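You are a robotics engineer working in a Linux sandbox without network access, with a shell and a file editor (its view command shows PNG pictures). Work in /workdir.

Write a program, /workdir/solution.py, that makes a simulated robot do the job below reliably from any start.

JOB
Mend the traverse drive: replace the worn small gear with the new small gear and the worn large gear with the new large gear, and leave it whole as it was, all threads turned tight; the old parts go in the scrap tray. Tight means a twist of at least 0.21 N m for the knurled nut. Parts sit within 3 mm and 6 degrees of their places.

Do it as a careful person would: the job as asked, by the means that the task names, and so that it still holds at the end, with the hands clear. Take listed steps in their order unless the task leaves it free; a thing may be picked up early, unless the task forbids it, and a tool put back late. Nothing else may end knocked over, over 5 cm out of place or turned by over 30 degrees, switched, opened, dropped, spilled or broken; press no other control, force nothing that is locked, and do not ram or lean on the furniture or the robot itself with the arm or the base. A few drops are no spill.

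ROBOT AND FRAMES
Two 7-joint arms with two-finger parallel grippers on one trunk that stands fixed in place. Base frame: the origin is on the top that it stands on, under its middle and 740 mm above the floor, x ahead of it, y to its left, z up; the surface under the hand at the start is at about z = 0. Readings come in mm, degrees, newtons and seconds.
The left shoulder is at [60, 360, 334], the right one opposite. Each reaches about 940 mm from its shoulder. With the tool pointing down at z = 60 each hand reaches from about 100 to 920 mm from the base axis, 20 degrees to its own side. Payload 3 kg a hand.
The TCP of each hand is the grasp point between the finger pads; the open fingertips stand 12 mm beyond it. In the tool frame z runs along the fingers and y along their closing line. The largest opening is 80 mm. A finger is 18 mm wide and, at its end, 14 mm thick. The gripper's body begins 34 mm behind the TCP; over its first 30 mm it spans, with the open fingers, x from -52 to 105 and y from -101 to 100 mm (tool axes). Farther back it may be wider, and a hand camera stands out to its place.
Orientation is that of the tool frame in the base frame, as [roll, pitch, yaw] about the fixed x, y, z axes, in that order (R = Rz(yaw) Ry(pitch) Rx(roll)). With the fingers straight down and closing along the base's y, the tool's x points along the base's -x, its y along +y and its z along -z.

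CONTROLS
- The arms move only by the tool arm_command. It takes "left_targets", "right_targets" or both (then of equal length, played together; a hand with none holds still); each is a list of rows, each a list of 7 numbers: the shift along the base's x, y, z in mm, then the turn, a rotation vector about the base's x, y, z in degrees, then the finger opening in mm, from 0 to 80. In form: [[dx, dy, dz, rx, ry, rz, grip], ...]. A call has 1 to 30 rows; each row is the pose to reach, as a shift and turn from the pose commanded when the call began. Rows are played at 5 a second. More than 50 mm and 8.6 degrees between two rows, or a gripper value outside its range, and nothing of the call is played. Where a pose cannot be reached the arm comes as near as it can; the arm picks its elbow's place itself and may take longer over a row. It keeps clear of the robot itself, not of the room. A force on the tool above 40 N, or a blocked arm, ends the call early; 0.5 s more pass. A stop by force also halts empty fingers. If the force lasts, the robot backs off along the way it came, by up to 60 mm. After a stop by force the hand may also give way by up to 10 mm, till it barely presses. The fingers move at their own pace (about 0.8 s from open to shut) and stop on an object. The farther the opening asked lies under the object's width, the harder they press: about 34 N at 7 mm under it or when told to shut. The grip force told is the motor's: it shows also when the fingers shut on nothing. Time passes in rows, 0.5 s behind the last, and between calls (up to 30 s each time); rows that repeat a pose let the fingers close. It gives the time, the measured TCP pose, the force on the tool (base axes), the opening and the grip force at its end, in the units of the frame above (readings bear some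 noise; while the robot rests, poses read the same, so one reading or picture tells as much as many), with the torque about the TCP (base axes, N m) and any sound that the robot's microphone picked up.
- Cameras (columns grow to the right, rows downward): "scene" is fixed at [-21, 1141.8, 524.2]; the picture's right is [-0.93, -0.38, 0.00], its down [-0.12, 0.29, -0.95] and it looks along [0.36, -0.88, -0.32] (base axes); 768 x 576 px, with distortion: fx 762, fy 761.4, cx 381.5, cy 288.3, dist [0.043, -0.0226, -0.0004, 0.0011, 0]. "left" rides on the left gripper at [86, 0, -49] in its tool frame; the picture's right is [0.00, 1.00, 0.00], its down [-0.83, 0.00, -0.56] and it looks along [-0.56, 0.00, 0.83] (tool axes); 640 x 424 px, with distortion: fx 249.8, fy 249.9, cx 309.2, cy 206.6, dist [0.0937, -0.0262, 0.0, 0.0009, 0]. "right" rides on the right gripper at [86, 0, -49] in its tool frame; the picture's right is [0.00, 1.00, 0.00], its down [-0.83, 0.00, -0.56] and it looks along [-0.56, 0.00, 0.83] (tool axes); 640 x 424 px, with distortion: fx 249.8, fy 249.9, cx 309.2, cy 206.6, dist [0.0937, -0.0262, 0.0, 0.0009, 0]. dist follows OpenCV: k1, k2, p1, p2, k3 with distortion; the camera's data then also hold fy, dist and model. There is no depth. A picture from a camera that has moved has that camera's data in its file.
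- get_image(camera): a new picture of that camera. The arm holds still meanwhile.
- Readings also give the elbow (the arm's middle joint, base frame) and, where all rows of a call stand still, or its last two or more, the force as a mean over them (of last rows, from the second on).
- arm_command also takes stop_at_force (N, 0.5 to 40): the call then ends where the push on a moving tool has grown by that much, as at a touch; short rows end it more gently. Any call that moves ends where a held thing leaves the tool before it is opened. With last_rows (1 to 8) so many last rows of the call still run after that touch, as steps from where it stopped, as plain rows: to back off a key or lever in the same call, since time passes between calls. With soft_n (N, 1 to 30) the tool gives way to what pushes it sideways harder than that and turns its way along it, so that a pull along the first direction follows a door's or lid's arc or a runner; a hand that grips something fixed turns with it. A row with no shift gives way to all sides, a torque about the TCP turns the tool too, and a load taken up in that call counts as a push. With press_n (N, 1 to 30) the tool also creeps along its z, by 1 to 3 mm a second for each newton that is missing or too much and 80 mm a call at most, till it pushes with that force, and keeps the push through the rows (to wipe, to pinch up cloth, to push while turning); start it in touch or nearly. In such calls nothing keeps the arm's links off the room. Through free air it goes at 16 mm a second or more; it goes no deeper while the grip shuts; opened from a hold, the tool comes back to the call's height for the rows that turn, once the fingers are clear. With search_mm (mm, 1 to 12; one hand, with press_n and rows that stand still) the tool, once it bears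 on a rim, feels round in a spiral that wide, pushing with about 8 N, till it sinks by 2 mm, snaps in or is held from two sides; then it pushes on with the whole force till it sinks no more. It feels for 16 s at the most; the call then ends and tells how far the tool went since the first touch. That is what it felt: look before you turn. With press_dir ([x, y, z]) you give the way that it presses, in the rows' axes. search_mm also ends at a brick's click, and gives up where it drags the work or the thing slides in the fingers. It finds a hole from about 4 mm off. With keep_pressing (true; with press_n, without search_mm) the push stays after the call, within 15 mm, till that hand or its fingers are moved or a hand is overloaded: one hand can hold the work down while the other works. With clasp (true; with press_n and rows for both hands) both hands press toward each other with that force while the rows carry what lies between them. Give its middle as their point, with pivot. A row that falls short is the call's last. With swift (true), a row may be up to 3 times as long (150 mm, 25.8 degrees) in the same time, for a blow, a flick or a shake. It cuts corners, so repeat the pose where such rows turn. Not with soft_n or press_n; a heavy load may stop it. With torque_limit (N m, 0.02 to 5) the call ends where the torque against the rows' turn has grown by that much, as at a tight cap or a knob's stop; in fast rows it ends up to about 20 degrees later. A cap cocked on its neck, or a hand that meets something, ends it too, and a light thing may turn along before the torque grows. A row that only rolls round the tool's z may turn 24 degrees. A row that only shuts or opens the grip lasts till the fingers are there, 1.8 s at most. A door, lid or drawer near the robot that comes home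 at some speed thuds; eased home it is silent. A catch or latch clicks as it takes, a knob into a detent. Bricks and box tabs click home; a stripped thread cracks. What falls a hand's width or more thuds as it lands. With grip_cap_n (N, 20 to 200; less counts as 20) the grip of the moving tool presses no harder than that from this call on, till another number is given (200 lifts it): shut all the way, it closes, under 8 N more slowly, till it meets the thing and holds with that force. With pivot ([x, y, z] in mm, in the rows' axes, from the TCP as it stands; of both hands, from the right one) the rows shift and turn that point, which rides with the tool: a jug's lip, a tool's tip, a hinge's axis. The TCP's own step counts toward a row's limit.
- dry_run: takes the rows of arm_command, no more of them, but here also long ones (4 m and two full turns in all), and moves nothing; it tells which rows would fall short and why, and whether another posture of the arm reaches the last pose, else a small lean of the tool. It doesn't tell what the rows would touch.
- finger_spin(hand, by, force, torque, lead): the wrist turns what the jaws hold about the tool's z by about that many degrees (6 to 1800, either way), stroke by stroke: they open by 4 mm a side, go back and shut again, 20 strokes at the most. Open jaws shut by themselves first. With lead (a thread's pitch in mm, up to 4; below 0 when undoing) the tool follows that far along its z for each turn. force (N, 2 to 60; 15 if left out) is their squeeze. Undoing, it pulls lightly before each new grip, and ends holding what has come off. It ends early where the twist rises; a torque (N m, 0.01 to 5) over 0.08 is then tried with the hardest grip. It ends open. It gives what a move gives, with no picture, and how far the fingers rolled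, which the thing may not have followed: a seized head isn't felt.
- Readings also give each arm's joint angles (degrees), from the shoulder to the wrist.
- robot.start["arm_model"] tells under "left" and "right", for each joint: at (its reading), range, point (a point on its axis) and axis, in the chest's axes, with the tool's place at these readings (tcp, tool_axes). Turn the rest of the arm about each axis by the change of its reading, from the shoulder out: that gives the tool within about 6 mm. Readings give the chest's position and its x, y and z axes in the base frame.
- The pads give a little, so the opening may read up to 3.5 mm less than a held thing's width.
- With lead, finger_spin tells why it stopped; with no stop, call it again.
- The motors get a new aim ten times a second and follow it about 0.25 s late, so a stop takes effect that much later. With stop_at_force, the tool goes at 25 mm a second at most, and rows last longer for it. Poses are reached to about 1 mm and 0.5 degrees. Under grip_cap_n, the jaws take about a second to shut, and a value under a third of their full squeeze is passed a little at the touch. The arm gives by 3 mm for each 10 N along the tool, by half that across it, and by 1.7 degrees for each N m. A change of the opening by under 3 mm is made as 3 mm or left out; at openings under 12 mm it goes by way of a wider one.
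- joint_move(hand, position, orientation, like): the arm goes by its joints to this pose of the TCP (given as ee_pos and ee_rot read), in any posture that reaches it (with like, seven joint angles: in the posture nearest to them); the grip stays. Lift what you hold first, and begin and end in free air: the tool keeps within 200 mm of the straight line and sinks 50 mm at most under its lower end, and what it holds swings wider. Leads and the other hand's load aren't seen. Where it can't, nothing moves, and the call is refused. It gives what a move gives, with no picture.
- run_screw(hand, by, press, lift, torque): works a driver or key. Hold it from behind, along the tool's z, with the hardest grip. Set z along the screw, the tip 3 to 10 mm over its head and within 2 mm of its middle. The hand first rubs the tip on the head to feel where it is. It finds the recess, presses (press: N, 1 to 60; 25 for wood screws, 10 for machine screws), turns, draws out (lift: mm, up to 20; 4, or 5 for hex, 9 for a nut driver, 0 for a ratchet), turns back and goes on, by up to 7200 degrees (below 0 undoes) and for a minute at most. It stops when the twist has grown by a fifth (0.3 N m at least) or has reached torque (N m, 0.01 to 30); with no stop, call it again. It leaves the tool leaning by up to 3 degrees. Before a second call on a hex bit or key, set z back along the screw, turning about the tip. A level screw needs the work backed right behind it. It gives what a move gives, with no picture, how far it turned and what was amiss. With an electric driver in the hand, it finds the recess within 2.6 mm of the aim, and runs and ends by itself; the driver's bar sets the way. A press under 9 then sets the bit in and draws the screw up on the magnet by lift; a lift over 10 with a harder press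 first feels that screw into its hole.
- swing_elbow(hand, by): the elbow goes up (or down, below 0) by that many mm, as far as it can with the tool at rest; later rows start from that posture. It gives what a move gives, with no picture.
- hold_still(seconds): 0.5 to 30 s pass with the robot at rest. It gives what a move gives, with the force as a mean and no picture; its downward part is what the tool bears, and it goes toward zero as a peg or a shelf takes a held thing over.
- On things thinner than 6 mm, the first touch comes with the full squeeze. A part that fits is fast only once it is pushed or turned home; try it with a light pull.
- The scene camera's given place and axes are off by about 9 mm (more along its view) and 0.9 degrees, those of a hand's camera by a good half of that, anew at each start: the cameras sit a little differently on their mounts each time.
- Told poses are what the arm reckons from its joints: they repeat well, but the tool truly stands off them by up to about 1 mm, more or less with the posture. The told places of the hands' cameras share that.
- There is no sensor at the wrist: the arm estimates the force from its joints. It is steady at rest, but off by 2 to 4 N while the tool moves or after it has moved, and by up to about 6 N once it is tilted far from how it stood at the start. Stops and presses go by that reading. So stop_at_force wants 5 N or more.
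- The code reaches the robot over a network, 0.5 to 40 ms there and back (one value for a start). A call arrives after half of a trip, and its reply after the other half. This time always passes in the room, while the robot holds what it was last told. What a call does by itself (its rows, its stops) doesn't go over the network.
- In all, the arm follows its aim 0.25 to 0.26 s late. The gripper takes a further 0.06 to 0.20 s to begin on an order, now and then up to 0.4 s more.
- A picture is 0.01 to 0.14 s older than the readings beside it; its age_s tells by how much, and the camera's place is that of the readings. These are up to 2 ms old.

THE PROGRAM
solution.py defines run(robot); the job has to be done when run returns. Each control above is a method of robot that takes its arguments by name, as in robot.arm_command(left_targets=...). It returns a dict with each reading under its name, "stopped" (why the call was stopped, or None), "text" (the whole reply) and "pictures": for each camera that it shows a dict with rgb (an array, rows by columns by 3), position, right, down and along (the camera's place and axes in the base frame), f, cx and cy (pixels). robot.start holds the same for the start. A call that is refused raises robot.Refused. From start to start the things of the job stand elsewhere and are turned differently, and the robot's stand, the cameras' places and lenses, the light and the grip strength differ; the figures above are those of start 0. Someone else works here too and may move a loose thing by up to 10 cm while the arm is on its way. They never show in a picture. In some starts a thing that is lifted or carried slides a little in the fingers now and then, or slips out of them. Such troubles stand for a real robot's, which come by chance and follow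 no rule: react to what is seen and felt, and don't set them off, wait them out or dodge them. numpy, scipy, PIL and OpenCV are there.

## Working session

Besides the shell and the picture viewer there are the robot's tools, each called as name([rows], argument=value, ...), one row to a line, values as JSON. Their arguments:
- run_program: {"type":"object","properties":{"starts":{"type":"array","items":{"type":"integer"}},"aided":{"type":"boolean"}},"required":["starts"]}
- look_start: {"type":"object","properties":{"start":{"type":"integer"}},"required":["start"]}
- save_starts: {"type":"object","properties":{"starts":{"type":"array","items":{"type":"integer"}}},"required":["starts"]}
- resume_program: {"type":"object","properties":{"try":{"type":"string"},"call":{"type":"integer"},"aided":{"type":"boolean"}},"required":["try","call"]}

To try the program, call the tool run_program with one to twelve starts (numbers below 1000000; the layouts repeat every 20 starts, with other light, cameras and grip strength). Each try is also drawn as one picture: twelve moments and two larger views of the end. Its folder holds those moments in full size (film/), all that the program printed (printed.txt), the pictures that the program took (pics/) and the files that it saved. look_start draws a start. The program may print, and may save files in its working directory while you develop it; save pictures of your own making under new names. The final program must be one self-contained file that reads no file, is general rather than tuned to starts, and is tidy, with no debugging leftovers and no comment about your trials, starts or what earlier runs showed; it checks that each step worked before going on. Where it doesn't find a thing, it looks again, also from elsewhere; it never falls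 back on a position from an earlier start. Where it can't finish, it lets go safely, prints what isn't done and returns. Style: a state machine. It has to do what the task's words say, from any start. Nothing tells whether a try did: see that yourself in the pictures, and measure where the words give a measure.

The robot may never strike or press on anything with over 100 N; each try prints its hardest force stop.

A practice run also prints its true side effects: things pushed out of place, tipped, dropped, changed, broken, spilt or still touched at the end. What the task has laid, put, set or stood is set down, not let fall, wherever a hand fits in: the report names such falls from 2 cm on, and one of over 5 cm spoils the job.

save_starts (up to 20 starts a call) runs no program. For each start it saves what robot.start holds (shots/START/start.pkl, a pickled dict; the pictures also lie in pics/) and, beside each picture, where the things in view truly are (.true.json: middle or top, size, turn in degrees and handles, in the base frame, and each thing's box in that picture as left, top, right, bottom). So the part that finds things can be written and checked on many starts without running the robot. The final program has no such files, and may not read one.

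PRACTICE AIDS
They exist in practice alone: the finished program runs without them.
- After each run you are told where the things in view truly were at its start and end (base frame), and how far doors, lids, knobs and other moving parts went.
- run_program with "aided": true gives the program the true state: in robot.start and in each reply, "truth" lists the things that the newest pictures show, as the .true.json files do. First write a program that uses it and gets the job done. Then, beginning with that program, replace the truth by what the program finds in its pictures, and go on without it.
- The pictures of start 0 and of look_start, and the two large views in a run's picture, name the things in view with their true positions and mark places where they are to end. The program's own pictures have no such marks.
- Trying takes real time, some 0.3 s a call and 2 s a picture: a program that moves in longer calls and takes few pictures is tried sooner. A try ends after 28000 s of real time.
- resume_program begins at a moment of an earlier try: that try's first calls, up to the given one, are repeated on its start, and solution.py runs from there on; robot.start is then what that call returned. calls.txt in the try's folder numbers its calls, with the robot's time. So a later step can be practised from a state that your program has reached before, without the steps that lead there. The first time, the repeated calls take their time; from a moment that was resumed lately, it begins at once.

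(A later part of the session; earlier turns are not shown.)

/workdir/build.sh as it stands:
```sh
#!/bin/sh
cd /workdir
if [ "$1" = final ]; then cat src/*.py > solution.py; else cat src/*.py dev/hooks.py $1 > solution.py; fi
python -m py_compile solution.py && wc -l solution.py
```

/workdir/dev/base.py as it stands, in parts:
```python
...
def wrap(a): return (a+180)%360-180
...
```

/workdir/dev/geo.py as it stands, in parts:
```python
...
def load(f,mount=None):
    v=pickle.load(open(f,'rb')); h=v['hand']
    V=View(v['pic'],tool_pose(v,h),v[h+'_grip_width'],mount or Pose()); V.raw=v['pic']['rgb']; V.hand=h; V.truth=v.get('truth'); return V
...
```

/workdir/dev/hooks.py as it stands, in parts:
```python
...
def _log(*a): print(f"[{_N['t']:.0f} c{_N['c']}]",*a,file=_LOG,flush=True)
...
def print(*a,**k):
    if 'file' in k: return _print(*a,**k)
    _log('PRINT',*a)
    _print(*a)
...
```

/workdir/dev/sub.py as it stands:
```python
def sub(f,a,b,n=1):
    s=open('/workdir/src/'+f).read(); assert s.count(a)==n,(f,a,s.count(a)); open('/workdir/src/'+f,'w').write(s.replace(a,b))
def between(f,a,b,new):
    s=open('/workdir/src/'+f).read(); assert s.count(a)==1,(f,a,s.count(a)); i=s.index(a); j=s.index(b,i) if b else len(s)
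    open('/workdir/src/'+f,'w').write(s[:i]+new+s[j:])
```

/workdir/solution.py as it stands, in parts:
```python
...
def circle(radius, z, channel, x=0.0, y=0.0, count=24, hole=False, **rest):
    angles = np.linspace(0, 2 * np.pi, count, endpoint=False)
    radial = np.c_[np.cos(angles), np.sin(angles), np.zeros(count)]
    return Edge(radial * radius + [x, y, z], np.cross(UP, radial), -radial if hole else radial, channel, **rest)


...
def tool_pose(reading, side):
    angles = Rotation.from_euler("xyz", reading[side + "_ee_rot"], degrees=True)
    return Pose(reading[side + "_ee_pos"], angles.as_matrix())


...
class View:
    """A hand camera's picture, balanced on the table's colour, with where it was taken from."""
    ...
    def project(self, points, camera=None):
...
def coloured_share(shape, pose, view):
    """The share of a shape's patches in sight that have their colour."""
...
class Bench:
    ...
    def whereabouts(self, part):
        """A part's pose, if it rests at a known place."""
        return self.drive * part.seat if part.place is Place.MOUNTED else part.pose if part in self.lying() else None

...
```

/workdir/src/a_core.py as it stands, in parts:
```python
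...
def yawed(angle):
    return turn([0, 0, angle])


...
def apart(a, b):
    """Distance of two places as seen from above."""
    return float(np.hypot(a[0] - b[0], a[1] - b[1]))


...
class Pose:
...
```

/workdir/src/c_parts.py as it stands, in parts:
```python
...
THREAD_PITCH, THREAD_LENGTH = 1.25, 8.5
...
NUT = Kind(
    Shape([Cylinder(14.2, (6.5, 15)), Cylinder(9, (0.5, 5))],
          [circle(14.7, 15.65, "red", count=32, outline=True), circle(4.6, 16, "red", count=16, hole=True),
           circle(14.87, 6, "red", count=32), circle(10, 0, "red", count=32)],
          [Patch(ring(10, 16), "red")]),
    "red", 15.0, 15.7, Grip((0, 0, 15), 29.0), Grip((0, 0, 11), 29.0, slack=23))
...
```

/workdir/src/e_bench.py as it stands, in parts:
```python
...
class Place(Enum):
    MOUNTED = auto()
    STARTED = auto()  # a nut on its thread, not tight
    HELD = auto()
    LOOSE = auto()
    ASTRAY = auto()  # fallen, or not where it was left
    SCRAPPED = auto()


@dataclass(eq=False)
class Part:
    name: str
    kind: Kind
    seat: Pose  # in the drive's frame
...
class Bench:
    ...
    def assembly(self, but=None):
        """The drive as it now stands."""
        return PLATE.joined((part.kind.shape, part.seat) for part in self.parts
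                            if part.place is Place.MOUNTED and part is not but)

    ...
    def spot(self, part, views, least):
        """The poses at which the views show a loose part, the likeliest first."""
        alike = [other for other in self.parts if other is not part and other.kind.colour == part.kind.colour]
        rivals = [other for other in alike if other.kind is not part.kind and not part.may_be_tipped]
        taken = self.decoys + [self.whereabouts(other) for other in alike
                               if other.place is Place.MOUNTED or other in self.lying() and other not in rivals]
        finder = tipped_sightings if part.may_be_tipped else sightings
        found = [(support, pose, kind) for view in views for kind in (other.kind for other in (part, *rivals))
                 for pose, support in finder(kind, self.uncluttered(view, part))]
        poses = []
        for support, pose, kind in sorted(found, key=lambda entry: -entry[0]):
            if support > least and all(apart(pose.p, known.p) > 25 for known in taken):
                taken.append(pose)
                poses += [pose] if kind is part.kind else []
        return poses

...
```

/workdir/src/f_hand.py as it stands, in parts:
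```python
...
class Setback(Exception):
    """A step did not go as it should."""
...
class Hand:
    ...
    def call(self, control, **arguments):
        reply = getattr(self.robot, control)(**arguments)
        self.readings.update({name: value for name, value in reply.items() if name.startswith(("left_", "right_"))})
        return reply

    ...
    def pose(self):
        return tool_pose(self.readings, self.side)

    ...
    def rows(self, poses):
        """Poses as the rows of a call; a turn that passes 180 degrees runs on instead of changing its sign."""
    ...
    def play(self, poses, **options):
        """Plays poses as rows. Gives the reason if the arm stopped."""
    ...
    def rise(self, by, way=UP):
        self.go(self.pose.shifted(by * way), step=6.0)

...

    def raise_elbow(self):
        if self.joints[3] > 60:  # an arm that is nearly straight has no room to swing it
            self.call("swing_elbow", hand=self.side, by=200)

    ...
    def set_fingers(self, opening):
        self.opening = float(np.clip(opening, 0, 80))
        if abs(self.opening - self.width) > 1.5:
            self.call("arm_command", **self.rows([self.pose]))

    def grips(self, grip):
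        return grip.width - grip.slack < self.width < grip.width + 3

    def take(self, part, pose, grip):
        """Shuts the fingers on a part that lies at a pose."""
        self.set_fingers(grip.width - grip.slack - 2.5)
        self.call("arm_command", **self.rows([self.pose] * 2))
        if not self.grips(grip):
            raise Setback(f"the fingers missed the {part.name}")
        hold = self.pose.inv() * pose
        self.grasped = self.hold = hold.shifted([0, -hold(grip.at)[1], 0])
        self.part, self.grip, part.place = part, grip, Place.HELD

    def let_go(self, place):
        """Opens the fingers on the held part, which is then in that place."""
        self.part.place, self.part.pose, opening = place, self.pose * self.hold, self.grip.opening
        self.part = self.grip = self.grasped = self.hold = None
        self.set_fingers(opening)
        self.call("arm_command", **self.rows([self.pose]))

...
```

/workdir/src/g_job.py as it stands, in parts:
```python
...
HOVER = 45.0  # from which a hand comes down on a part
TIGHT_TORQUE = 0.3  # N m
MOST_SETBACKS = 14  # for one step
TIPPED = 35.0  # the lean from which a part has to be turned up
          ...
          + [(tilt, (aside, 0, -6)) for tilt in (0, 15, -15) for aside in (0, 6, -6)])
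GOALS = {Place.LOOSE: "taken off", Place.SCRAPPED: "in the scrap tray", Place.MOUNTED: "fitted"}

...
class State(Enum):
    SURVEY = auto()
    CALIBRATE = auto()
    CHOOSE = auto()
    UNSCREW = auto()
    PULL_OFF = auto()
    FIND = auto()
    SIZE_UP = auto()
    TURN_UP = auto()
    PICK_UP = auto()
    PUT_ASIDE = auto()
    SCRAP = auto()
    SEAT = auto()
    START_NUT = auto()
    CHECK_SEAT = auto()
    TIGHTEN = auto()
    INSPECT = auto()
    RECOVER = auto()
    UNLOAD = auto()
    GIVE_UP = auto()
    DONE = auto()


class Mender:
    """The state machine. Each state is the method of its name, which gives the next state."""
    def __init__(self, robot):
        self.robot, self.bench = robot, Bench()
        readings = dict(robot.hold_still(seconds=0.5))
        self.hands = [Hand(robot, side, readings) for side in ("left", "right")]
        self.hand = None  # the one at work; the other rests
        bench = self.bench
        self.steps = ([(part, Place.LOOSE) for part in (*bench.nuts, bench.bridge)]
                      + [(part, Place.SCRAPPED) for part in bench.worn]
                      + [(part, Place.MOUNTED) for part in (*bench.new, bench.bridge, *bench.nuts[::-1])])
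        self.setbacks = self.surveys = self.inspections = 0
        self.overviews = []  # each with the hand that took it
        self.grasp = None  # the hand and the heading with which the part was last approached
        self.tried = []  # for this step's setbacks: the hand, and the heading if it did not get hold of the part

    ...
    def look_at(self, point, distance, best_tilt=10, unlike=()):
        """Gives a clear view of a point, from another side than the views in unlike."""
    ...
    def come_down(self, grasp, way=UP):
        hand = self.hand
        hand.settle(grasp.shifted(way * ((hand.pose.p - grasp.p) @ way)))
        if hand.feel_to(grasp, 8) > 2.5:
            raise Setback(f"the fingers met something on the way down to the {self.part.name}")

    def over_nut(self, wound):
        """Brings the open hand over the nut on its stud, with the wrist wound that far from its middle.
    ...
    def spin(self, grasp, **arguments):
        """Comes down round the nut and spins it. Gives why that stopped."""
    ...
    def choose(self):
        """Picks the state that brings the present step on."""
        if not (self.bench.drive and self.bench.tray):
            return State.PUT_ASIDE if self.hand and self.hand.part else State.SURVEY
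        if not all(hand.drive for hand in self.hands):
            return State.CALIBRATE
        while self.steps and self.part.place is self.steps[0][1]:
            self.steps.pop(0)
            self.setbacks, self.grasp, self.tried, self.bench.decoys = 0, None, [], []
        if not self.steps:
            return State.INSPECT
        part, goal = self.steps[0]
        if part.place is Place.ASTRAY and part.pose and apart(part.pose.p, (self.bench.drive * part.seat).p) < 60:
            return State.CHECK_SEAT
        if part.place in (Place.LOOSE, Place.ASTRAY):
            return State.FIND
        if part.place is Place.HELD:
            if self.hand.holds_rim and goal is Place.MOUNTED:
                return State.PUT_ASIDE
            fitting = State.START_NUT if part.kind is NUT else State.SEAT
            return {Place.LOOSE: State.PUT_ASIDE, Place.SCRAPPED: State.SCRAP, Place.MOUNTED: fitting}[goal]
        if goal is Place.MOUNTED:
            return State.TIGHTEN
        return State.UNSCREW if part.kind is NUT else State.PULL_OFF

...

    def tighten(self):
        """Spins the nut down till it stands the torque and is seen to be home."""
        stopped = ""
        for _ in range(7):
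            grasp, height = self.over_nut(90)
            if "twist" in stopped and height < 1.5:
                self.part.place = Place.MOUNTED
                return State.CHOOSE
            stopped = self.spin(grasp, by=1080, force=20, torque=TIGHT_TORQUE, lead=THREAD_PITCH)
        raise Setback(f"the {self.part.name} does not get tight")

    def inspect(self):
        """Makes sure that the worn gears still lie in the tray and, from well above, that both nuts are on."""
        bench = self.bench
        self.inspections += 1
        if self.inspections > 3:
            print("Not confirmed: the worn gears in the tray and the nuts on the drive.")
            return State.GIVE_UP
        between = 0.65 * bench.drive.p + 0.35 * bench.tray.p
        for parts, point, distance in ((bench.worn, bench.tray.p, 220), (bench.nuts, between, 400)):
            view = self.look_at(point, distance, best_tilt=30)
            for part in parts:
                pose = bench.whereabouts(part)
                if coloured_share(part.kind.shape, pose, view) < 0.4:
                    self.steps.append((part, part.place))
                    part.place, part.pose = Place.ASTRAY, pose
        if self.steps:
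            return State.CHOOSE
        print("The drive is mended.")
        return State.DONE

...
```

```bash
cd /workdir && cp -r src old/src_045 && python - <<'E'
exec(open('/workdir/dev/sub.py').read())
b='e_bench.py'
sub(b,'''    MOUNTED = auto()
    STARTED = auto()  # a nut on its thread, not tight
''','''    STARTED = auto()  # a nut on its thread, not yet home
    MOUNTED = auto()
    TIGHT = auto()  # a nut that has stood the twist
    RETIGHTENED = auto()  # and has stood it again after the other nut was tightened
''')
sub(b,'''    SCRAPPED = auto()


@dataclass''','''    SCRAPPED = auto()


HOME = (Place.MOUNTED, Place.TIGHT, Place.RETIGHTENED)


@dataclass''')
sub(b,"part.place is Place.MOUNTED","part.place in HOME",2)
sub(b,"other.place is Place.MOUNTED","other.place in HOME")
h='f_hand.py'
sub(h,'''    def raise_elbow(self):''','''    def wring(self):
        """Turns the tool a little in the way that tightens a nut. Gives the twist that it then reads against that."""
        stopped = self.play([Pose(self.pose.p, yawed(-3) @ self.pose.R)])
        if stopped:
            raise Setback(f"the {self.side} arm was stopped: {stopped}")
        return self.readings[self.side + "_moment"][2]

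    def raise_elbow(self):''')
sub(h,'''    def grips(self, grip):''','''    def wait(self, rows):
        self.call("arm_command", **self.rows([self.pose] * rows))

    def grips(self, grip):''')
sub(h,'''        if abs(self.opening - self.width) > 1.5:
            self.call("arm_command", **self.rows([self.pose]))''','''        if abs(self.opening - self.width) > 1.5:
            self.wait(1)''')
sub(h,'''        self.call("arm_command", **self.rows([self.pose] * 2))''','''        self.wait(2)''')
sub(h,'''        self.set_fingers(opening)
        self.call("arm_command", **self.rows([self.pose]))''','''        self.set_fingers(opening)
        self.wait(1)''')
j='g_job.py'
sub(j,"TIGHT_TORQUE = 0.3  # N m\n","TIGHT_TORQUE, FIRM_TORQUE = 0.3, 0.55  # N m: what a nut has to stand, and what is aimed at\n")
sub(j,'''Place.MOUNTED: "fitted"}''','''Place.MOUNTED: "fitted",
         Place.TIGHT: "tight", Place.RETIGHTENED: "checked for tightness"}''')
sub(j,"    TIGHTEN = auto()\n","    SPIN_DOWN = auto()\n    TIGHTEN = auto()\n")
sub(j,'''*bench.nuts[::-1])])
''','''*bench.nuts[::-1])]
                      + [(part, goal) for goal in (Place.TIGHT, Place.RETIGHTENED) for part in bench.nuts])
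''')
between(j,"            if self.hand.holds_rim and goal is Place.MOUNTED:","        return State.UNSCREW if",'''            if goal in HOME and not self.hand.holds_rim:
                return State.START_NUT if part.kind is NUT else State.SEAT
            return State.SCRAP if goal is Place.SCRAPPED else State.PUT_ASIDE
        if goal in HOME:
            return State.SPIN_DOWN if part.place is Place.STARTED else State.TIGHTEN
''')
between(j,"    def tighten(self):","    def inspect(self):",'''    def spin_down(self):
        """Spins the nut down till the twist rises and it is seen to be home."""
        stopped = ""
        for _ in range(7):
            grasp, height = self.over_nut(90)
            if "twist" in stopped and height < 1.5:
                self.part.place = Place.MOUNTED
                return State.CHOOSE
            stopped = self.spin(grasp, by=1080, force=20, torque=TIGHT_TORQUE, lead=THREAD_PITCH)
        raise Setback(f"the {self.part.name} does not come home")

    def tighten(self):
        """Turns a nut that is home on with the hardest grip, and measures the twist that it stands.

        One nut may slacken as the other draws the bridge down, so they take turns. The twist is a mean of three
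        readings, less what the open hand reads.
        """
        grasp, _ = self.over_nut(60)
        hand, part = self.hand, self.part
        self.come_down(grasp)
        idle = np.mean([hand.wring() for _ in range(4)])
        hand.set_fingers(0)
        hand.wait(2)
        twists, most = [], 0.0
        while hand.grips(NUT.grip) and len(twists) < 20 and most < FIRM_TORQUE:
            twists.append(hand.wring() - idle)
            most = max(most, sum(twists[-3:]) / 3)
        hand.set_fingers(NUT.grip.opening)
        hand.wait(2)
        hand.rise(HOVER)
        if most < TIGHT_TORQUE:
            part.place = Place.STARTED
            raise Setback(f"the {part.name} stands only {most:.2f} N m")
        part.place = Place.TIGHT if part.place is Place.MOUNTED else Place.RETIGHTENED
        if part.place is Place.RETIGHTENED:
            print(f"The {part.name} stands {most:.2f} N m.")
        return State.CHOOSE

''')
E
diff <(cat old/src_045/*.py) <(cat src/*.py) | grep -c '^[<>]'; awk 'length>120' src/*.py
cat > dev/x_after.py <<'E'


def run(robot):
    m=Mender(robot); m.run()
    if m.steps: return
    _log('MEASURE')
    for nut in m.bench.nuts:
        m.steps=[(nut,Place.LOOSE)]
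        grasp,h=m.over_nut(0); hand=m.hand; s=hand.side
        m.come_down(grasp)
        def yaw(): return [t['yaw'] for t in robot.get_image(camera=s)['truth'] if 'nut' in t['name'] and apart(np.array(t['centre']),grasp.p)<20][0]
        def mv(d,g,n=1): return hand.call('arm_command',**{s+'_targets':[[0,0,0,0,0,d,g]]*n})[s+'_moment'][2]
        y0=yaw(); mv(0,0,6); grip=hand.readings[s+'_gripper_force']; back=[];fwd=[]
        for i in range(24):
            M=mv(3,0); a=wrap(yaw()-y0); back.append((a,M))
            if a>=32: break
        for i in range(24):
            M=mv(-3,0); a=wrap(yaw()-y0); fwd.append((a,M))
            if a<=0: break
        def at0(d,lo):
            d=np.array([x for x in d if lo<=x[0]<=14]).reshape(-1,2)
            return np.polyfit(d[:,0],d[:,1],1)[1] if len(set(d[:,0]))>1 else np.nan
        f,b=at0(fwd,3),at0(back,1)
        print(nut.name,'grip %.0f tighten %.2f loosen %.2f MEAN %.2f'%(grip,f,-b,(f-b)/2))
        _log('CURVE',' '.join('%d:%.2f'%x for x in back),'|',' '.join('%d:%.2f'%x for x in fwd))
        hand.opening=0; hand.set_fingers(46); hand.call("hold_still",seconds=1); hand.rise(HOVER)
E
./build.sh dev/x_after.py
```

```text
82
2074 solution.py
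```

run_program(starts=[16,166,124,81,218,219], aided=true)

```text
start 16: the program ran to its end; ended at 1819 s after 965 calls; force stops 0; side effects: none; picture: runs/057_start16/film.png
truly, at the start (base frame, mm): small gear middle [460.0, 116.0, 12.0], turned -146.0 degrees; large gear middle [397.0, 454.0, 18.0], turned -105.0 degrees; shaft bridge middle [320.0, 70.0, 57.0], turned -90.0 degrees; knurled nut middle [320.0, 164.0, 59.0], turned -90.0 degrees; knurled nut middle [320.0, -24.0, 59.0], turned -90.0 degrees; worn small gear middle [320.0, 82.0, 30.0], turned -90.0 degrees; worn large gear middle [320.0, 35.0, 30.0], turned -90.0 degrees; scrap tray top [370.0, -270.0, 4.0], turned -90.0 degrees; leaflet middle [667.0, 31.0, 133.0], turned -70.0 degrees; spares board middle [405.0, 380.0, 12.0], turned -82.0 degrees; scrap tray middle [370.0, -270.0, 18.0], turned -90.0 degrees
truly, at the end (base frame, mm): small gear middle [320.0, 82.0, 30.0], turned -91.0 degrees; large gear middle [320.0, 35.0, 30.0], turned -133.0 degrees; shaft bridge middle [320.0, 70.0, 56.0], turned -90.0 degrees; knurled nut middle [320.0, 164.0, 59.0], turned 115.0 degrees; knurled nut middle [320.0, -24.0, 59.0], turned 107.0 degrees; worn small gear middle [409.0, -238.0, 16.0], turned -74.0 degrees; worn large gear middle [409.0, -302.0, 16.0], turned -95.0 degrees; scrap tray top [370.0, -270.0, 4.0], turned -90.0 degrees; spares board middle [405.0, 380.0, 12.0], turned -82.0 degrees; leaflet middle [667.0, 31.0, 133.0], turned -70.0 degrees; scrap tray middle [370.0, -270.0, 18.0], turned -90.0 degrees
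The nut at the far end stands 0.59 N m.
The nut at the pinion's end stands 0.61 N m.
The nut at the pinion's end stands 0.60 N m.
The nut at the pinion's end stands 0.65 N m.
The nut at the pinion's end stands 0.51 N m.
Not confirmed: the worn gears in the tray and the nuts on the drive.
nut at the far end grip 36 tighten 0.21 loosen 0.37 MEAN 0.29
nut at the pinion's end grip 36 tighten 0.44 loosen 0.17 MEAN 0.30

start 166: the program ran to its end; ended at 1584 s after 750 calls; force stops 0; side effects: none; picture: runs/057_start166/film.png
truly, at the start (base frame, mm): small gear middle [234.0, 256.0, 12.0], turned -49.0 degrees; large gear middle [462.0, 76.0, 12.0], turned 170.0 degrees; shaft bridge middle [320.0, -30.0, 57.0], turned -90.0 degrees; knurled nut middle [320.0, 64.0, 59.0], turned -90.0 degrees; knurled nut middle [320.0, -124.0, 59.0], turned -90.0 degrees; worn small gear middle [320.0, -18.0, 30.0], turned -90.0 degrees; worn large gear middle [320.0, -65.0, 30.0], turned -90.0 degrees; scrap tray top [370.0, -370.0, 4.0], turned -90.0 degrees; scrap tray middle [370.0, -370.0, 18.0], turned -90.0 degrees; leaflet middle [637.0, -76.0, 133.0], turned -93.0 degrees
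truly, at the end (base frame, mm): small gear middle [320.0, -18.0, 30.0], turned -114.0 degrees; large gear middle [320.0, -64.0, 30.0], turned 65.0 degrees; shaft bridge middle [321.0, -30.0, 56.0], turned -90.0 degrees; knurled nut middle [320.0, 64.0, 59.0], turned 98.0 degrees; knurled nut middle [320.0, -124.0, 59.0], turned 62.0 degrees; worn large gear middle [396.0, -402.0, 16.0], turned -83.0 degrees; spares board middle [370.0, 250.0, 12.0], turned -90.0 degrees; leaflet middle [637.0, -76.0, 133.0], turned -93.0 degrees; scrap tray middle [370.0, -370.0, 18.0], turned -90.0 degrees
Held up: the new small gear is held awkwardly and has to be taken anew.
Held up: the new large gear is no longer where it was.
The nut at the far end stands 0.65 N m.
The nut at the pinion's end stands 0.62 N m.
The drive is mended.
nut at the far end grip 44 tighten 0.76 loosen 0.46 MEAN 0.61
nut at the pinion's end grip 44 tighten 0.73 loosen 0.59 MEAN 0.66

start 124: the program ran to its end; ended at 1787 s after 967 calls; force stops 0; side effects: none; picture: runs/057_start124/film.png
truly, at the start (base frame, mm): brass pinion middle [320.0, 66.0, 30.0], turned -90.0 degrees; small gear middle [249.0, 124.0, 12.0], turned -116.0 degrees; large gear middle [364.0, 432.0, 12.0], turned -37.0 degrees; shaft bridge middle [320.0, 20.0, 57.0], turned -90.0 degrees; knurled nut middle [320.0, 114.0, 59.0], turned -90.0 degrees; knurled nut middle [320.0, -74.0, 59.0], turned -90.0 degrees; worn small gear middle [320.0, 32.0, 30.0], turned -90.0 degrees; worn large gear middle [320.0, -15.0, 30.0], turned -90.0 degrees; leaflet middle [690.0, -2.0, 133.0], turned -94.0 degrees; spares board middle [280.0, 355.0, 12.0], turned -92.0 degrees; scrap tray middle [370.0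, -320.0, 18.0], turned -90.0 degrees
truly, at the end (base frame, mm): brass pinion middle [320.0, 66.0, 30.0], turned -89.0 degrees; small gear middle [320.0, 32.0, 30.0], turned -39.0 degrees; large gear middle [320.0, -14.0, 30.0], turned -172.0 degrees; shaft bridge middle [320.0, 20.0, 56.0], turned -90.0 degrees; knurled nut middle [320.0, 114.0, 59.0], turned 73.0 degrees; knurled nut middle [320.0, -74.0, 59.0], turned 74.0 degrees; worn small gear middle [409.0, -289.0, 16.0], turned -73.0 degrees; worn large gear middle [408.0, -353.0, 16.0], turned -89.0 degrees; spares board middle [280.0, 355.0, 12.0], turned -92.0 degrees; leaflet middle [690.0, -2.0, 133.0], turned -94.0 degrees; scrap tray middle [370.0, -320.0, 18.0], turned -90.0 degrees
The nut at the far end stands 0.58 N m.
The nut at the pinion's end stands 0.56 N m.
The nut at the pinion's end stands 0.48 N m.
The nut at the pinion's end stands 0.54 N m.
The nut at the pinion's end stands 0.59 N m.
Not confirmed: the worn gears in the tray and the nuts on the drive.
nut at the far end grip 33 tighten 0.55 loosen 0.68 MEAN 0.62
nut at the pinion's end grip 32 tighten nan loosen 0.06 MEAN nan

start 81: the program ran to its end; ended at 1987 s after 975 calls; force stops 0; side effects: none; picture: runs/057_start81/film.png
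truly, at the start (base frame, mm): small gear middle [342.0, 283.0, 12.0], turned -32.0 degrees; large gear middle [126.0, 193.0, 12.0], turned 8.0 degrees; shaft bridge middle [220.0, 70.0, 57.0], turned -90.0 degrees; knurled nut middle [220.0, 164.0, 59.0], turned -90.0 degrees; knurled nut middle [220.0, -24.0, 59.0], turned -90.0 degrees; worn small gear middle [220.0, 82.0, 30.0], turned -90.0 degrees; worn large gear middle [220.0, 35.0, 30.0], turned -90.0 degrees; leaflet middle [547.0, 34.0, 133.0], turned -99.0 degrees; spares board middle [349.0, 370.0, 12.0], turned -68.0 degrees
truly, at the end (base frame, mm): small gear middle [220.0, 82.0, 30.0], turned -54.0 degrees; large gear middle [220.0, 36.0, 30.0], turned 22.0 degrees; shaft bridge middle [220.0, 71.0, 56.0], turned -90.0 degrees; knurled nut middle [220.0, 164.0, 59.0], turned -97.0 degrees; knurled nut middle [220.0, -24.0, 59.0], turned 84.0 degrees; worn small gear middle [209.0, -250.0, 16.0], turned -74.0 degrees; worn large gear middle [323.0, -286.0, 16.0], turned -59.0 degrees; spares board middle [349.0, 370.0, 12.0], turned -68.0 degrees; leaflet middle [547.0, 34.0, 133.0], turned -99.0 degrees; scrap tray middle [270.0, -270.0, 18.0], turned -90.0 degrees
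The nut at the far end stands 0.79 N m.
The nut at the pinion's end stands 0.66 N m.
The nut at the pinion's end stands 0.61 N m.
The nut at the pinion's end stands 0.64 N m.
The nut at the pinion's end stands 0.61 N m.
Not confirmed: the worn gears in the tray and the nuts on the drive.
nut at the far end grip 45 tighten 0.75 loosen 0.50 MEAN 0.62
nut at the pinion's end grip 44 tighten 0.39 loosen 0.24 MEAN 0.31

start 218: the program ran to its end; ended at 1840 s after 1001 calls; force stops 0; side effects: none; picture: runs/057_start218/film.png
truly, at the start (base frame, mm): small gear middle [421.0, 388.0, 24.0], turned -157.0 degrees; large gear middle [229.0, 299.0, 12.0], turned 72.0 degrees; shaft bridge middle [320.0, 70.0, 57.0], turned -90.0 degrees; knurled nut middle [320.0, 164.0, 59.0], turned -90.0 degrees; knurled nut middle [320.0, -24.0, 59.0], turned -90.0 degrees; worn small gear middle [320.0, 82.0, 30.0], turned -90.0 degrees; worn large gear middle [320.0, 35.0, 30.0], turned -90.0 degrees; scrap tray top [370.0, -270.0, 4.0], turned -90.0 degrees; leaflet middle [661.0, 40.0, 133.0], turned -69.0 degrees; scrap tray middle [370.0, -270.0, 18.0], turned -90.0 degrees; spares board middle [396.0, 366.0, 12.0], turned -110.0 degrees
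truly, at the end (base frame, mm): small gear middle [320.0, 82.0, 30.0], turned 174.0 degrees; large gear middle [320.0, 35.0, 30.0], turned 41.0 degrees; shaft bridge middle [319.0, 70.0, 56.0], turned -90.0 degrees; knurled nut middle [320.0, 164.0, 59.0], turned -53.0 degrees; knurled nut middle [320.0, -24.0, 59.0], turned 94.0 degrees; worn small gear middle [410.0, -238.0, 16.0], turned -74.0 degrees; worn large gear middle [409.0, -302.0, 16.0], turned -88.0 degrees; scrap tray top [370.0, -270.0, 4.0], turned -90.0 degrees; spares board middle [396.0, 366.0, 12.0], turned -110.0 degrees; leaflet middle [661.0, 40.0, 133.0], turned -69.0 degrees; scrap tray middle [370.0, -270.0, 18.0], turned -90.0 degrees
Held up: the new large gear is held awkwardly and has to be taken anew.
The nut at the far end stands 0.53 N m.
The nut at the pinion's end stands 0.70 N m.
The nut at the pinion's end stands 0.51 N m.
The nut at the pinion's end stands 0.57 N m.
The nut at the pinion's end stands 0.68 N m.
Not confirmed: the worn gears in the tray and the nuts on the drive.
nut at the far end grip 33 tighten 0.84 loosen 0.46 MEAN 0.65
nut at the pinion's end grip 32 tighten 0.26 loosen 0.43 MEAN 0.35

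start 219: the program ran to its end; ended at 1558 s after 723 calls; force stops 0; side effects: none; picture: runs/057_start219/film.png
truly, at the start (base frame, mm): brass pinion middle [320.0, 16.0, 30.0], turned -90.0 degrees; small gear middle [248.0, 86.0, 12.0], turned -125.0 degrees; large gear middle [347.0, 333.0, 24.0], turned -71.0 degrees; shaft bridge middle [320.0, -30.0, 57.0], turned -90.0 degrees; knurled nut middle [320.0, 64.0, 59.0], turned -90.0 degrees; knurled nut middle [320.0, -124.0, 59.0], turned -90.0 degrees; worn small gear middle [320.0, -18.0, 30.0], turned -90.0 degrees; worn large gear middle [320.0, -64.0, 30.0], turned -90.0 degrees; scrap tray top [370.0, -370.0, 4.0], turned -90.0 degrees; leaflet middle [694.0, -101.0, 133.0], turned -89.0 degrees; spares board middle [331.0, 298.0, 12.0], turned -89.0 degrees; scrap tray middle [370.0, -370.0, 18.0], turned -90.0 degrees
truly, at the end (base frame, mm): brass pinion middle [320.0, 16.0, 30.0], turned -93.0 degrees; small gear middle [320.0, -18.0, 30.0], turned -53.0 degrees; large gear middle [320.0, -64.0, 30.0], turned -48.0 degrees; shaft bridge middle [320.0, -30.0, 56.0], turned -90.0 degrees; knurled nut middle [320.0, 64.0, 59.0], turned -131.0 degrees; knurled nut middle [320.0, -124.0, 59.0], turned 130.0 degrees; worn small gear middle [423.0, -355.0, 16.0], turned -66.0 degrees; worn large gear middle [397.0, -402.0, 16.0], turned -92.0 degrees; scrap tray top [370.0, -370.0, 4.0], turned -90.0 degrees; spares board middle [331.0, 298.0, 12.0], turned -89.0 degrees; leaflet middle [694.0, -101.0, 133.0], turned -89.0 degrees; scrap tray middle [370.0, -370.0, 18.0], turned -90.0 degrees
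Held up: the worn small gear slipped out of the fingers.
The nut at the far end stands 0.64 N m.
The nut at the pinion's end stands 0.63 N m.
The drive is mended.
nut at the far end grip 44 tighten 1.17 loosen 0.34 MEAN 0.75
nut at the pinion's end grip 44 tighten 0.52 loosen 0.62 MEAN 0.57
```

```bash
cd /workdir && ./build.sh final; for d in runs/057_start*; do echo $d; grep CURVE $d/log.txt | cut -c1-330; done
```

```text
1983 solution.py
runs/057_start124
[1717 c821] CURVE 0:-0.16 0:-0.06 0:-0.41 0:-0.44 3:-0.59 6:-0.46 9:-0.20 12:-0.27 15:-0.39 18:-0.05 21:-0.25 25:-0.05 28:0.17 30:-0.22 34:-0.24 | 31:0.10 28:0.11 25:0.22 22:-0.11 19:0.28 17:0.28 14:0.11 11:0.54 9:0.60 6:0.51 4:0.30 1:0.53 -1:0.73
[1782 c885] CURVE 0:-0.38 0:-0.20 0:-0.33 0:-0.16 0:-0.13 0:-0.11 0:-0.06 1:-0.01 1:0.00 1:-0.47 1:-0.52 1:-0.33 2:-0.42 2:-0.46 2:-0.45 2:-0.25 2:-0.03 2:-0.04 2:0.06 2:-0.06 2:0.03 2:-0.37 3:-0.63 3:-0.65 | 3:0.17 3:0.31 3:0.67 3:0.71 2:0.58 2:0.56 2:0.38 2:0.50 2:0.45 2:0.32 2:0.49 2:0.26 2:0.14 2:0.11 2:0.57 2:0.47 2:0.60 1:
runs/057_start16
[1747 c813] CURVE 0:-0.69 0:-0.46 0:-0.35 0:-0.52 0:-0.31 0:-0.40 1:-0.20 1:-0.18 1:-0.39 1:-0.63 3:-0.57 6:-0.30 9:-0.53 12:-0.38 15:-0.62 18:-0.41 21:-0.43 25:-0.16 28:-0.21 31:-0.17 34:-0.16 | 31:-0.27 28:-0.32 25:-0.16 23:-0.09 20:0.10 17:0.08 14:0.17 12:0.21 9:0.27 7:0.09 5:0.25 2:0.31 0:0.64
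[1814 c877] CURVE 0:-0.63 0:-0.49 1:-0.47 1:-0.42 1:-0.04 1:-0.17 1:-0.07 1:-0.14 1:0.01 1:0.23 1:-0.39 2:-0.65 2:-0.53 2:-0.34 2:-0.30 3:-0.32 3:-0.23 3:-0.22 3:-0.34 3:-0.12 3:-0.19 3:0.04 3:-0.02 4:-0.51 | 4:0.62 3:0.76 3:0.75 3:0.61 3:0.50 3:0.44 3:0.39 2:0.44 2:0.24 2:0.25 2:0.17 2:0.14 2:0.27 2:0.48 2:0.50 2:0.40 2:0.72 2:
runs/057_start166
[1527 c637] CURVE 0:-0.56 3:-0.53 6:-0.14 9:-0.25 12:-0.29 16:0.04 19:-0.01 22:-0.07 25:0.03 28:0.02 31:0.03 35:0.05 | 31:-0.03 29:-0.06 26:0.19 23:0.26 20:0.11 18:0.32 15:0.43 13:0.48 10:0.35 8:0.53 6:0.57 3:0.72 1:0.78 1:0.61 1:0.61 0:0.61
[1580 c685] CURVE 0:-0.28 0:-0.25 0:-0.12 0:-0.11 0:0.03 0:-0.04 0:-0.46 2:-0.59 5:-0.48 8:-0.57 11:-0.45 14:-0.44 17:-0.32 20:-0.19 24:-0.18 27:-0.21 30:-0.12 33:-0.14 | 30:-0.06 27:0.02 25:0.04 22:0.04 19:0.05 16:0.22 14:0.17 12:0.40 9:0.45 7:0.43 4:0.59 2:0.69 0:0.73
runs/057_start218
[1770 c852] CURVE 0:-0.03 0:-0.02 0:0.11 0:0.17 0:-0.27 1:-0.42 4:-0.46 6:-0.43 10:-0.39 12:-0.34 16:-0.31 19:-0.16 22:-0.15 25:0.02 28:0.12 31:0.02 34:0.03 | 32:0.19 29:0.07 26:0.17 23:-0.01 21:0.16 18:0.43 15:0.37 12:0.30 10:0.31 7:0.43 5:0.60 3:0.73 1:0.63 0:0.67
[1835 c916] CURVE 0:0.19 1:-0.54 1:-0.69 1:-0.52 1:-0.66 2:-0.65 2:-0.43 2:-0.54 2:-0.26 2:-0.39 2:-0.26 2:-0.17 2:-0.06 2:-0.38 3:-0.66 5:-0.73 7:-0.74 10:-0.49 13:-0.64 16:-0.58 19:-0.51 22:-0.32 25:-0.44 28:-0.15 | 27:0.05 24:0.29 22:0.31 20:0.38 17:0.41 15:0.32 13:0.27 10:0.60 8:0.58 6:0.73 5:0.59 5:0.58 5:0.46 4:0.28 4:0.38
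runs/057_start219
[1502 c621] CURVE 2:-0.43 5:-0.04 8:-0.17 11:-0.17 15:0.00 17:0.12 21:0.06 24:0.14 27:0.13 30:0.06 34:0.13 | 31:0.17 29:0.22 27:0.32 24:0.47 21:0.32 19:0.60 17:0.54 14:0.46 12:0.68 9:0.65 7:0.84 4:0.99 2:0.86 0:1.07
[1554 c665] CURVE 0:-0.23 0:-0.30 0:-0.64 3:-0.59 5:-0.59 8:-0.26 11:-0.59 14:-0.34 17:-0.32 20:-0.15 23:-0.11 27:-0.17 30:-0.08 33:-0.02 | 30:0.00 27:-0.15 25:0.03 22:-0.10 19:0.20 16:0.30 14:0.21 11:0.49 9:0.43 6:0.47 4:0.38 1:0.62 -1:0.65
runs/057_start81
[1922 c840] CURVE 2:-0.48 5:-0.49 8:-0.35 11:-0.46 14:-0.35 17:-0.24 20:-0.18 23:-0.33 27:-0.07 30:0.01 33:-0.14 | 30:0.04 28:-0.09 25:-0.09 22:-0.26 22:-0.05 22:-0.06 19:0.14 16:0.14 14:0.06 11:0.23 9:0.22 7:0.46 4:0.54 2:0.49 -1:0.57
[1982 c899] CURVE 1:-0.38 1:-0.36 1:-0.45 1:-0.19 1:-0.07 1:-0.06 1:-0.03 2:-0.37 2:-0.56 4:-0.37 7:-0.45 10:-0.47 13:-0.56 16:-0.27 19:-0.39 22:-0.23 25:-0.11 28:-0.03 31:0.04 35:-0.12 | 33:0.21 31:0.41 28:0.20 25:0.37 23:0.42 21:0.48 18:0.46 16:0.42 13:0.50 11:0.79 9:0.89 6:0.84 6:1.04 5:0.91 5:0.71 5:0.55 5:0.55 5:0.62 5:0.37
```

```bash
cd /workdir && python - <<'E'
import pickle,glob,numpy as np,cv2,sys
sys.path.insert(0,'.')
import solution as S
ims=[]
for d,dr in (('057_start16',(320,70)),('057_start124',(320,20)),('057_start81',(220,70)),('057_start219',(320,-30))):
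    rs=[pickle.load(open(f,'rb')) for f in sorted(glob.glob(f'runs/{d}/v*.pkl'))[60:]]
    r=[r for r in rs if r['state']=='INSPECT'][1]
    v=S.View(r['pic'],S.tool_pose(r,r['hand']),r[r['hand']+'_grip_width'],S.Pose(*r['mount']))
    im=np.ascontiguousarray(r['pic']['rgb'][:,:,::-1])
    for y in (-94,94):
        p=S.Pose([dr[0],dr[1]+y,51]); px=v.project(p(np.array([[0,0,16.]])))[0]
        print(d,r['hand'],y,px.round(),round(S.coloured_share(S.NUT.shape,p,v),2))
        cv2.circle(im,tuple(int(a) for a in px),16,(255,0,255),1)
    ims.append(im)
cv2.imwrite('insp057.png',np.vstack([np.hstack(ims[:2]),np.hstack(ims[2:])]))
E
sed -n '/^def coloured_share/,/^def discs/p' solution.py; sed -n '/    def shows/,/    def cover/p' solution.py
```

```text
057_start16 right -94 [328. 219.] 1.0
057_start16 right 94 [397. 338.] 0.0
057_start124 right -94 [325. 217.] 1.0
057_start124 right 94 [396. 339.] 0.0
057_start81 right -94 [332. 217.] 1.0
057_start81 right 94 [402. 340.] 0.0
057_start219 right -94 [331. 206.] 1.0
057_start219 right 94 [455. 276.] 1.0
def coloured_share(shape, pose, view):
    """The share of a shape's patches in sight that have their colour."""
    hits = []
    for patch in (patch for patch in shape.patches if patch.weight > 0.5):
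        pixels = view.project(pose(patch.points))
        hits += list(view.sample(view.mask(patch.colour), pixels)[view.shows(pixels)])
    return float(np.mean(hits)) if len(hits) > 2 else 0.0


def discs(view, kind):
    def shows(self, pixels):
        """Which pixels lie in the picture and are not hidden."""
        inside = np.all((pixels > 2) & (pixels < self.size - 3), axis=-1)
        return inside & (self.sample(self.hidden, pixels) == 0)

    def cover(self, shape, pose, margin=0):
```

View /workdir/insp057.png

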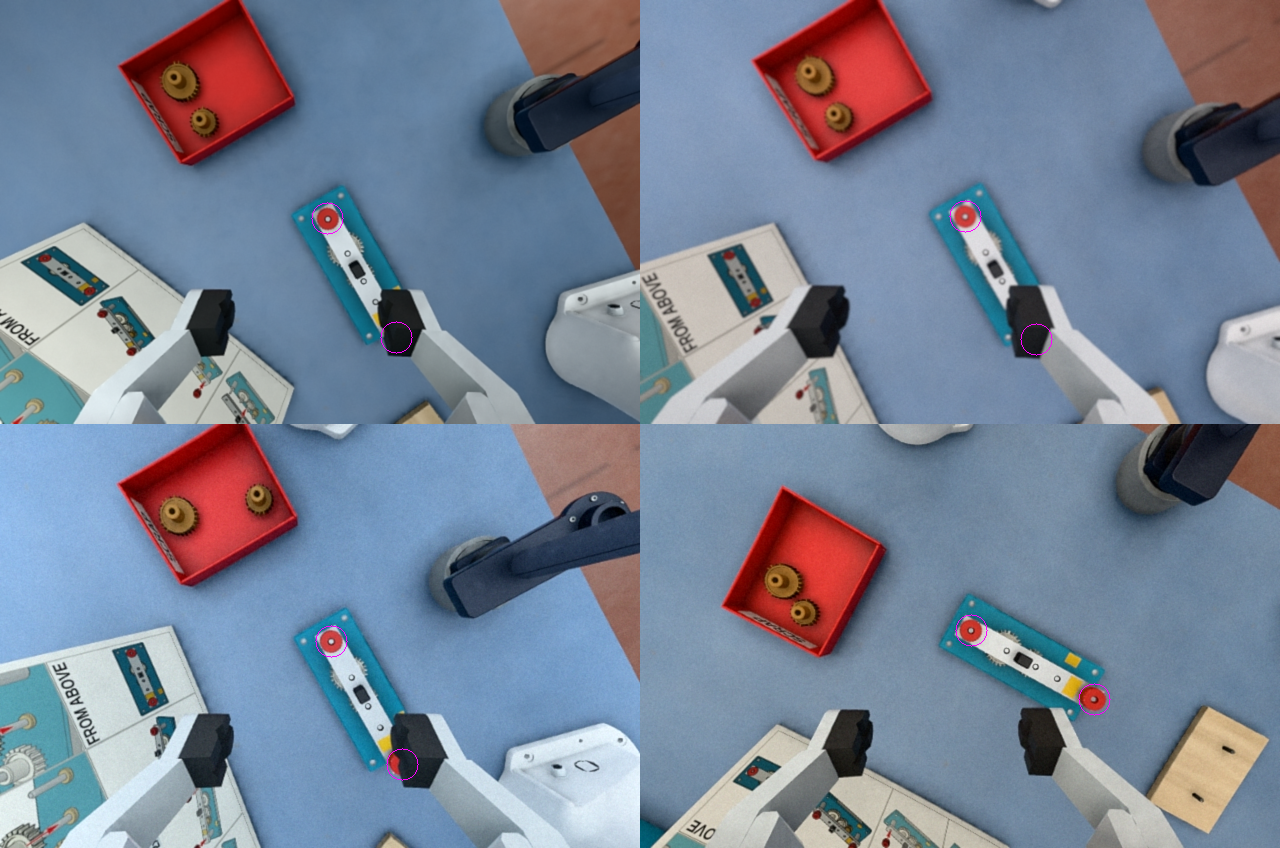

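```bash
cd /workdir && python - <<'E'
exec(open('/workdir/dev/sub.py').read())
sub('g_job.py','''                pose = bench.whereabouts(part)
                if coloured_share(part.kind.shape, pose, view) < 0.4:
''','''                shape, pose = part.kind.shape, bench.whereabouts(part)
                if (coloured_share(shape, pose, view) < 0.4  # a finger may hide it, so look straight at it too
                        and coloured_share(shape, pose, self.look_at(pose.p, 300, best_tilt=30)) < 0.4):
''')
E
./build.sh final && cp solution.py old/final_058.py && awk 'length>120' solution.py; grep -n -i -E "truth|pickle|open\(|debug" solution.py
```

```text
1984 solution.py
```

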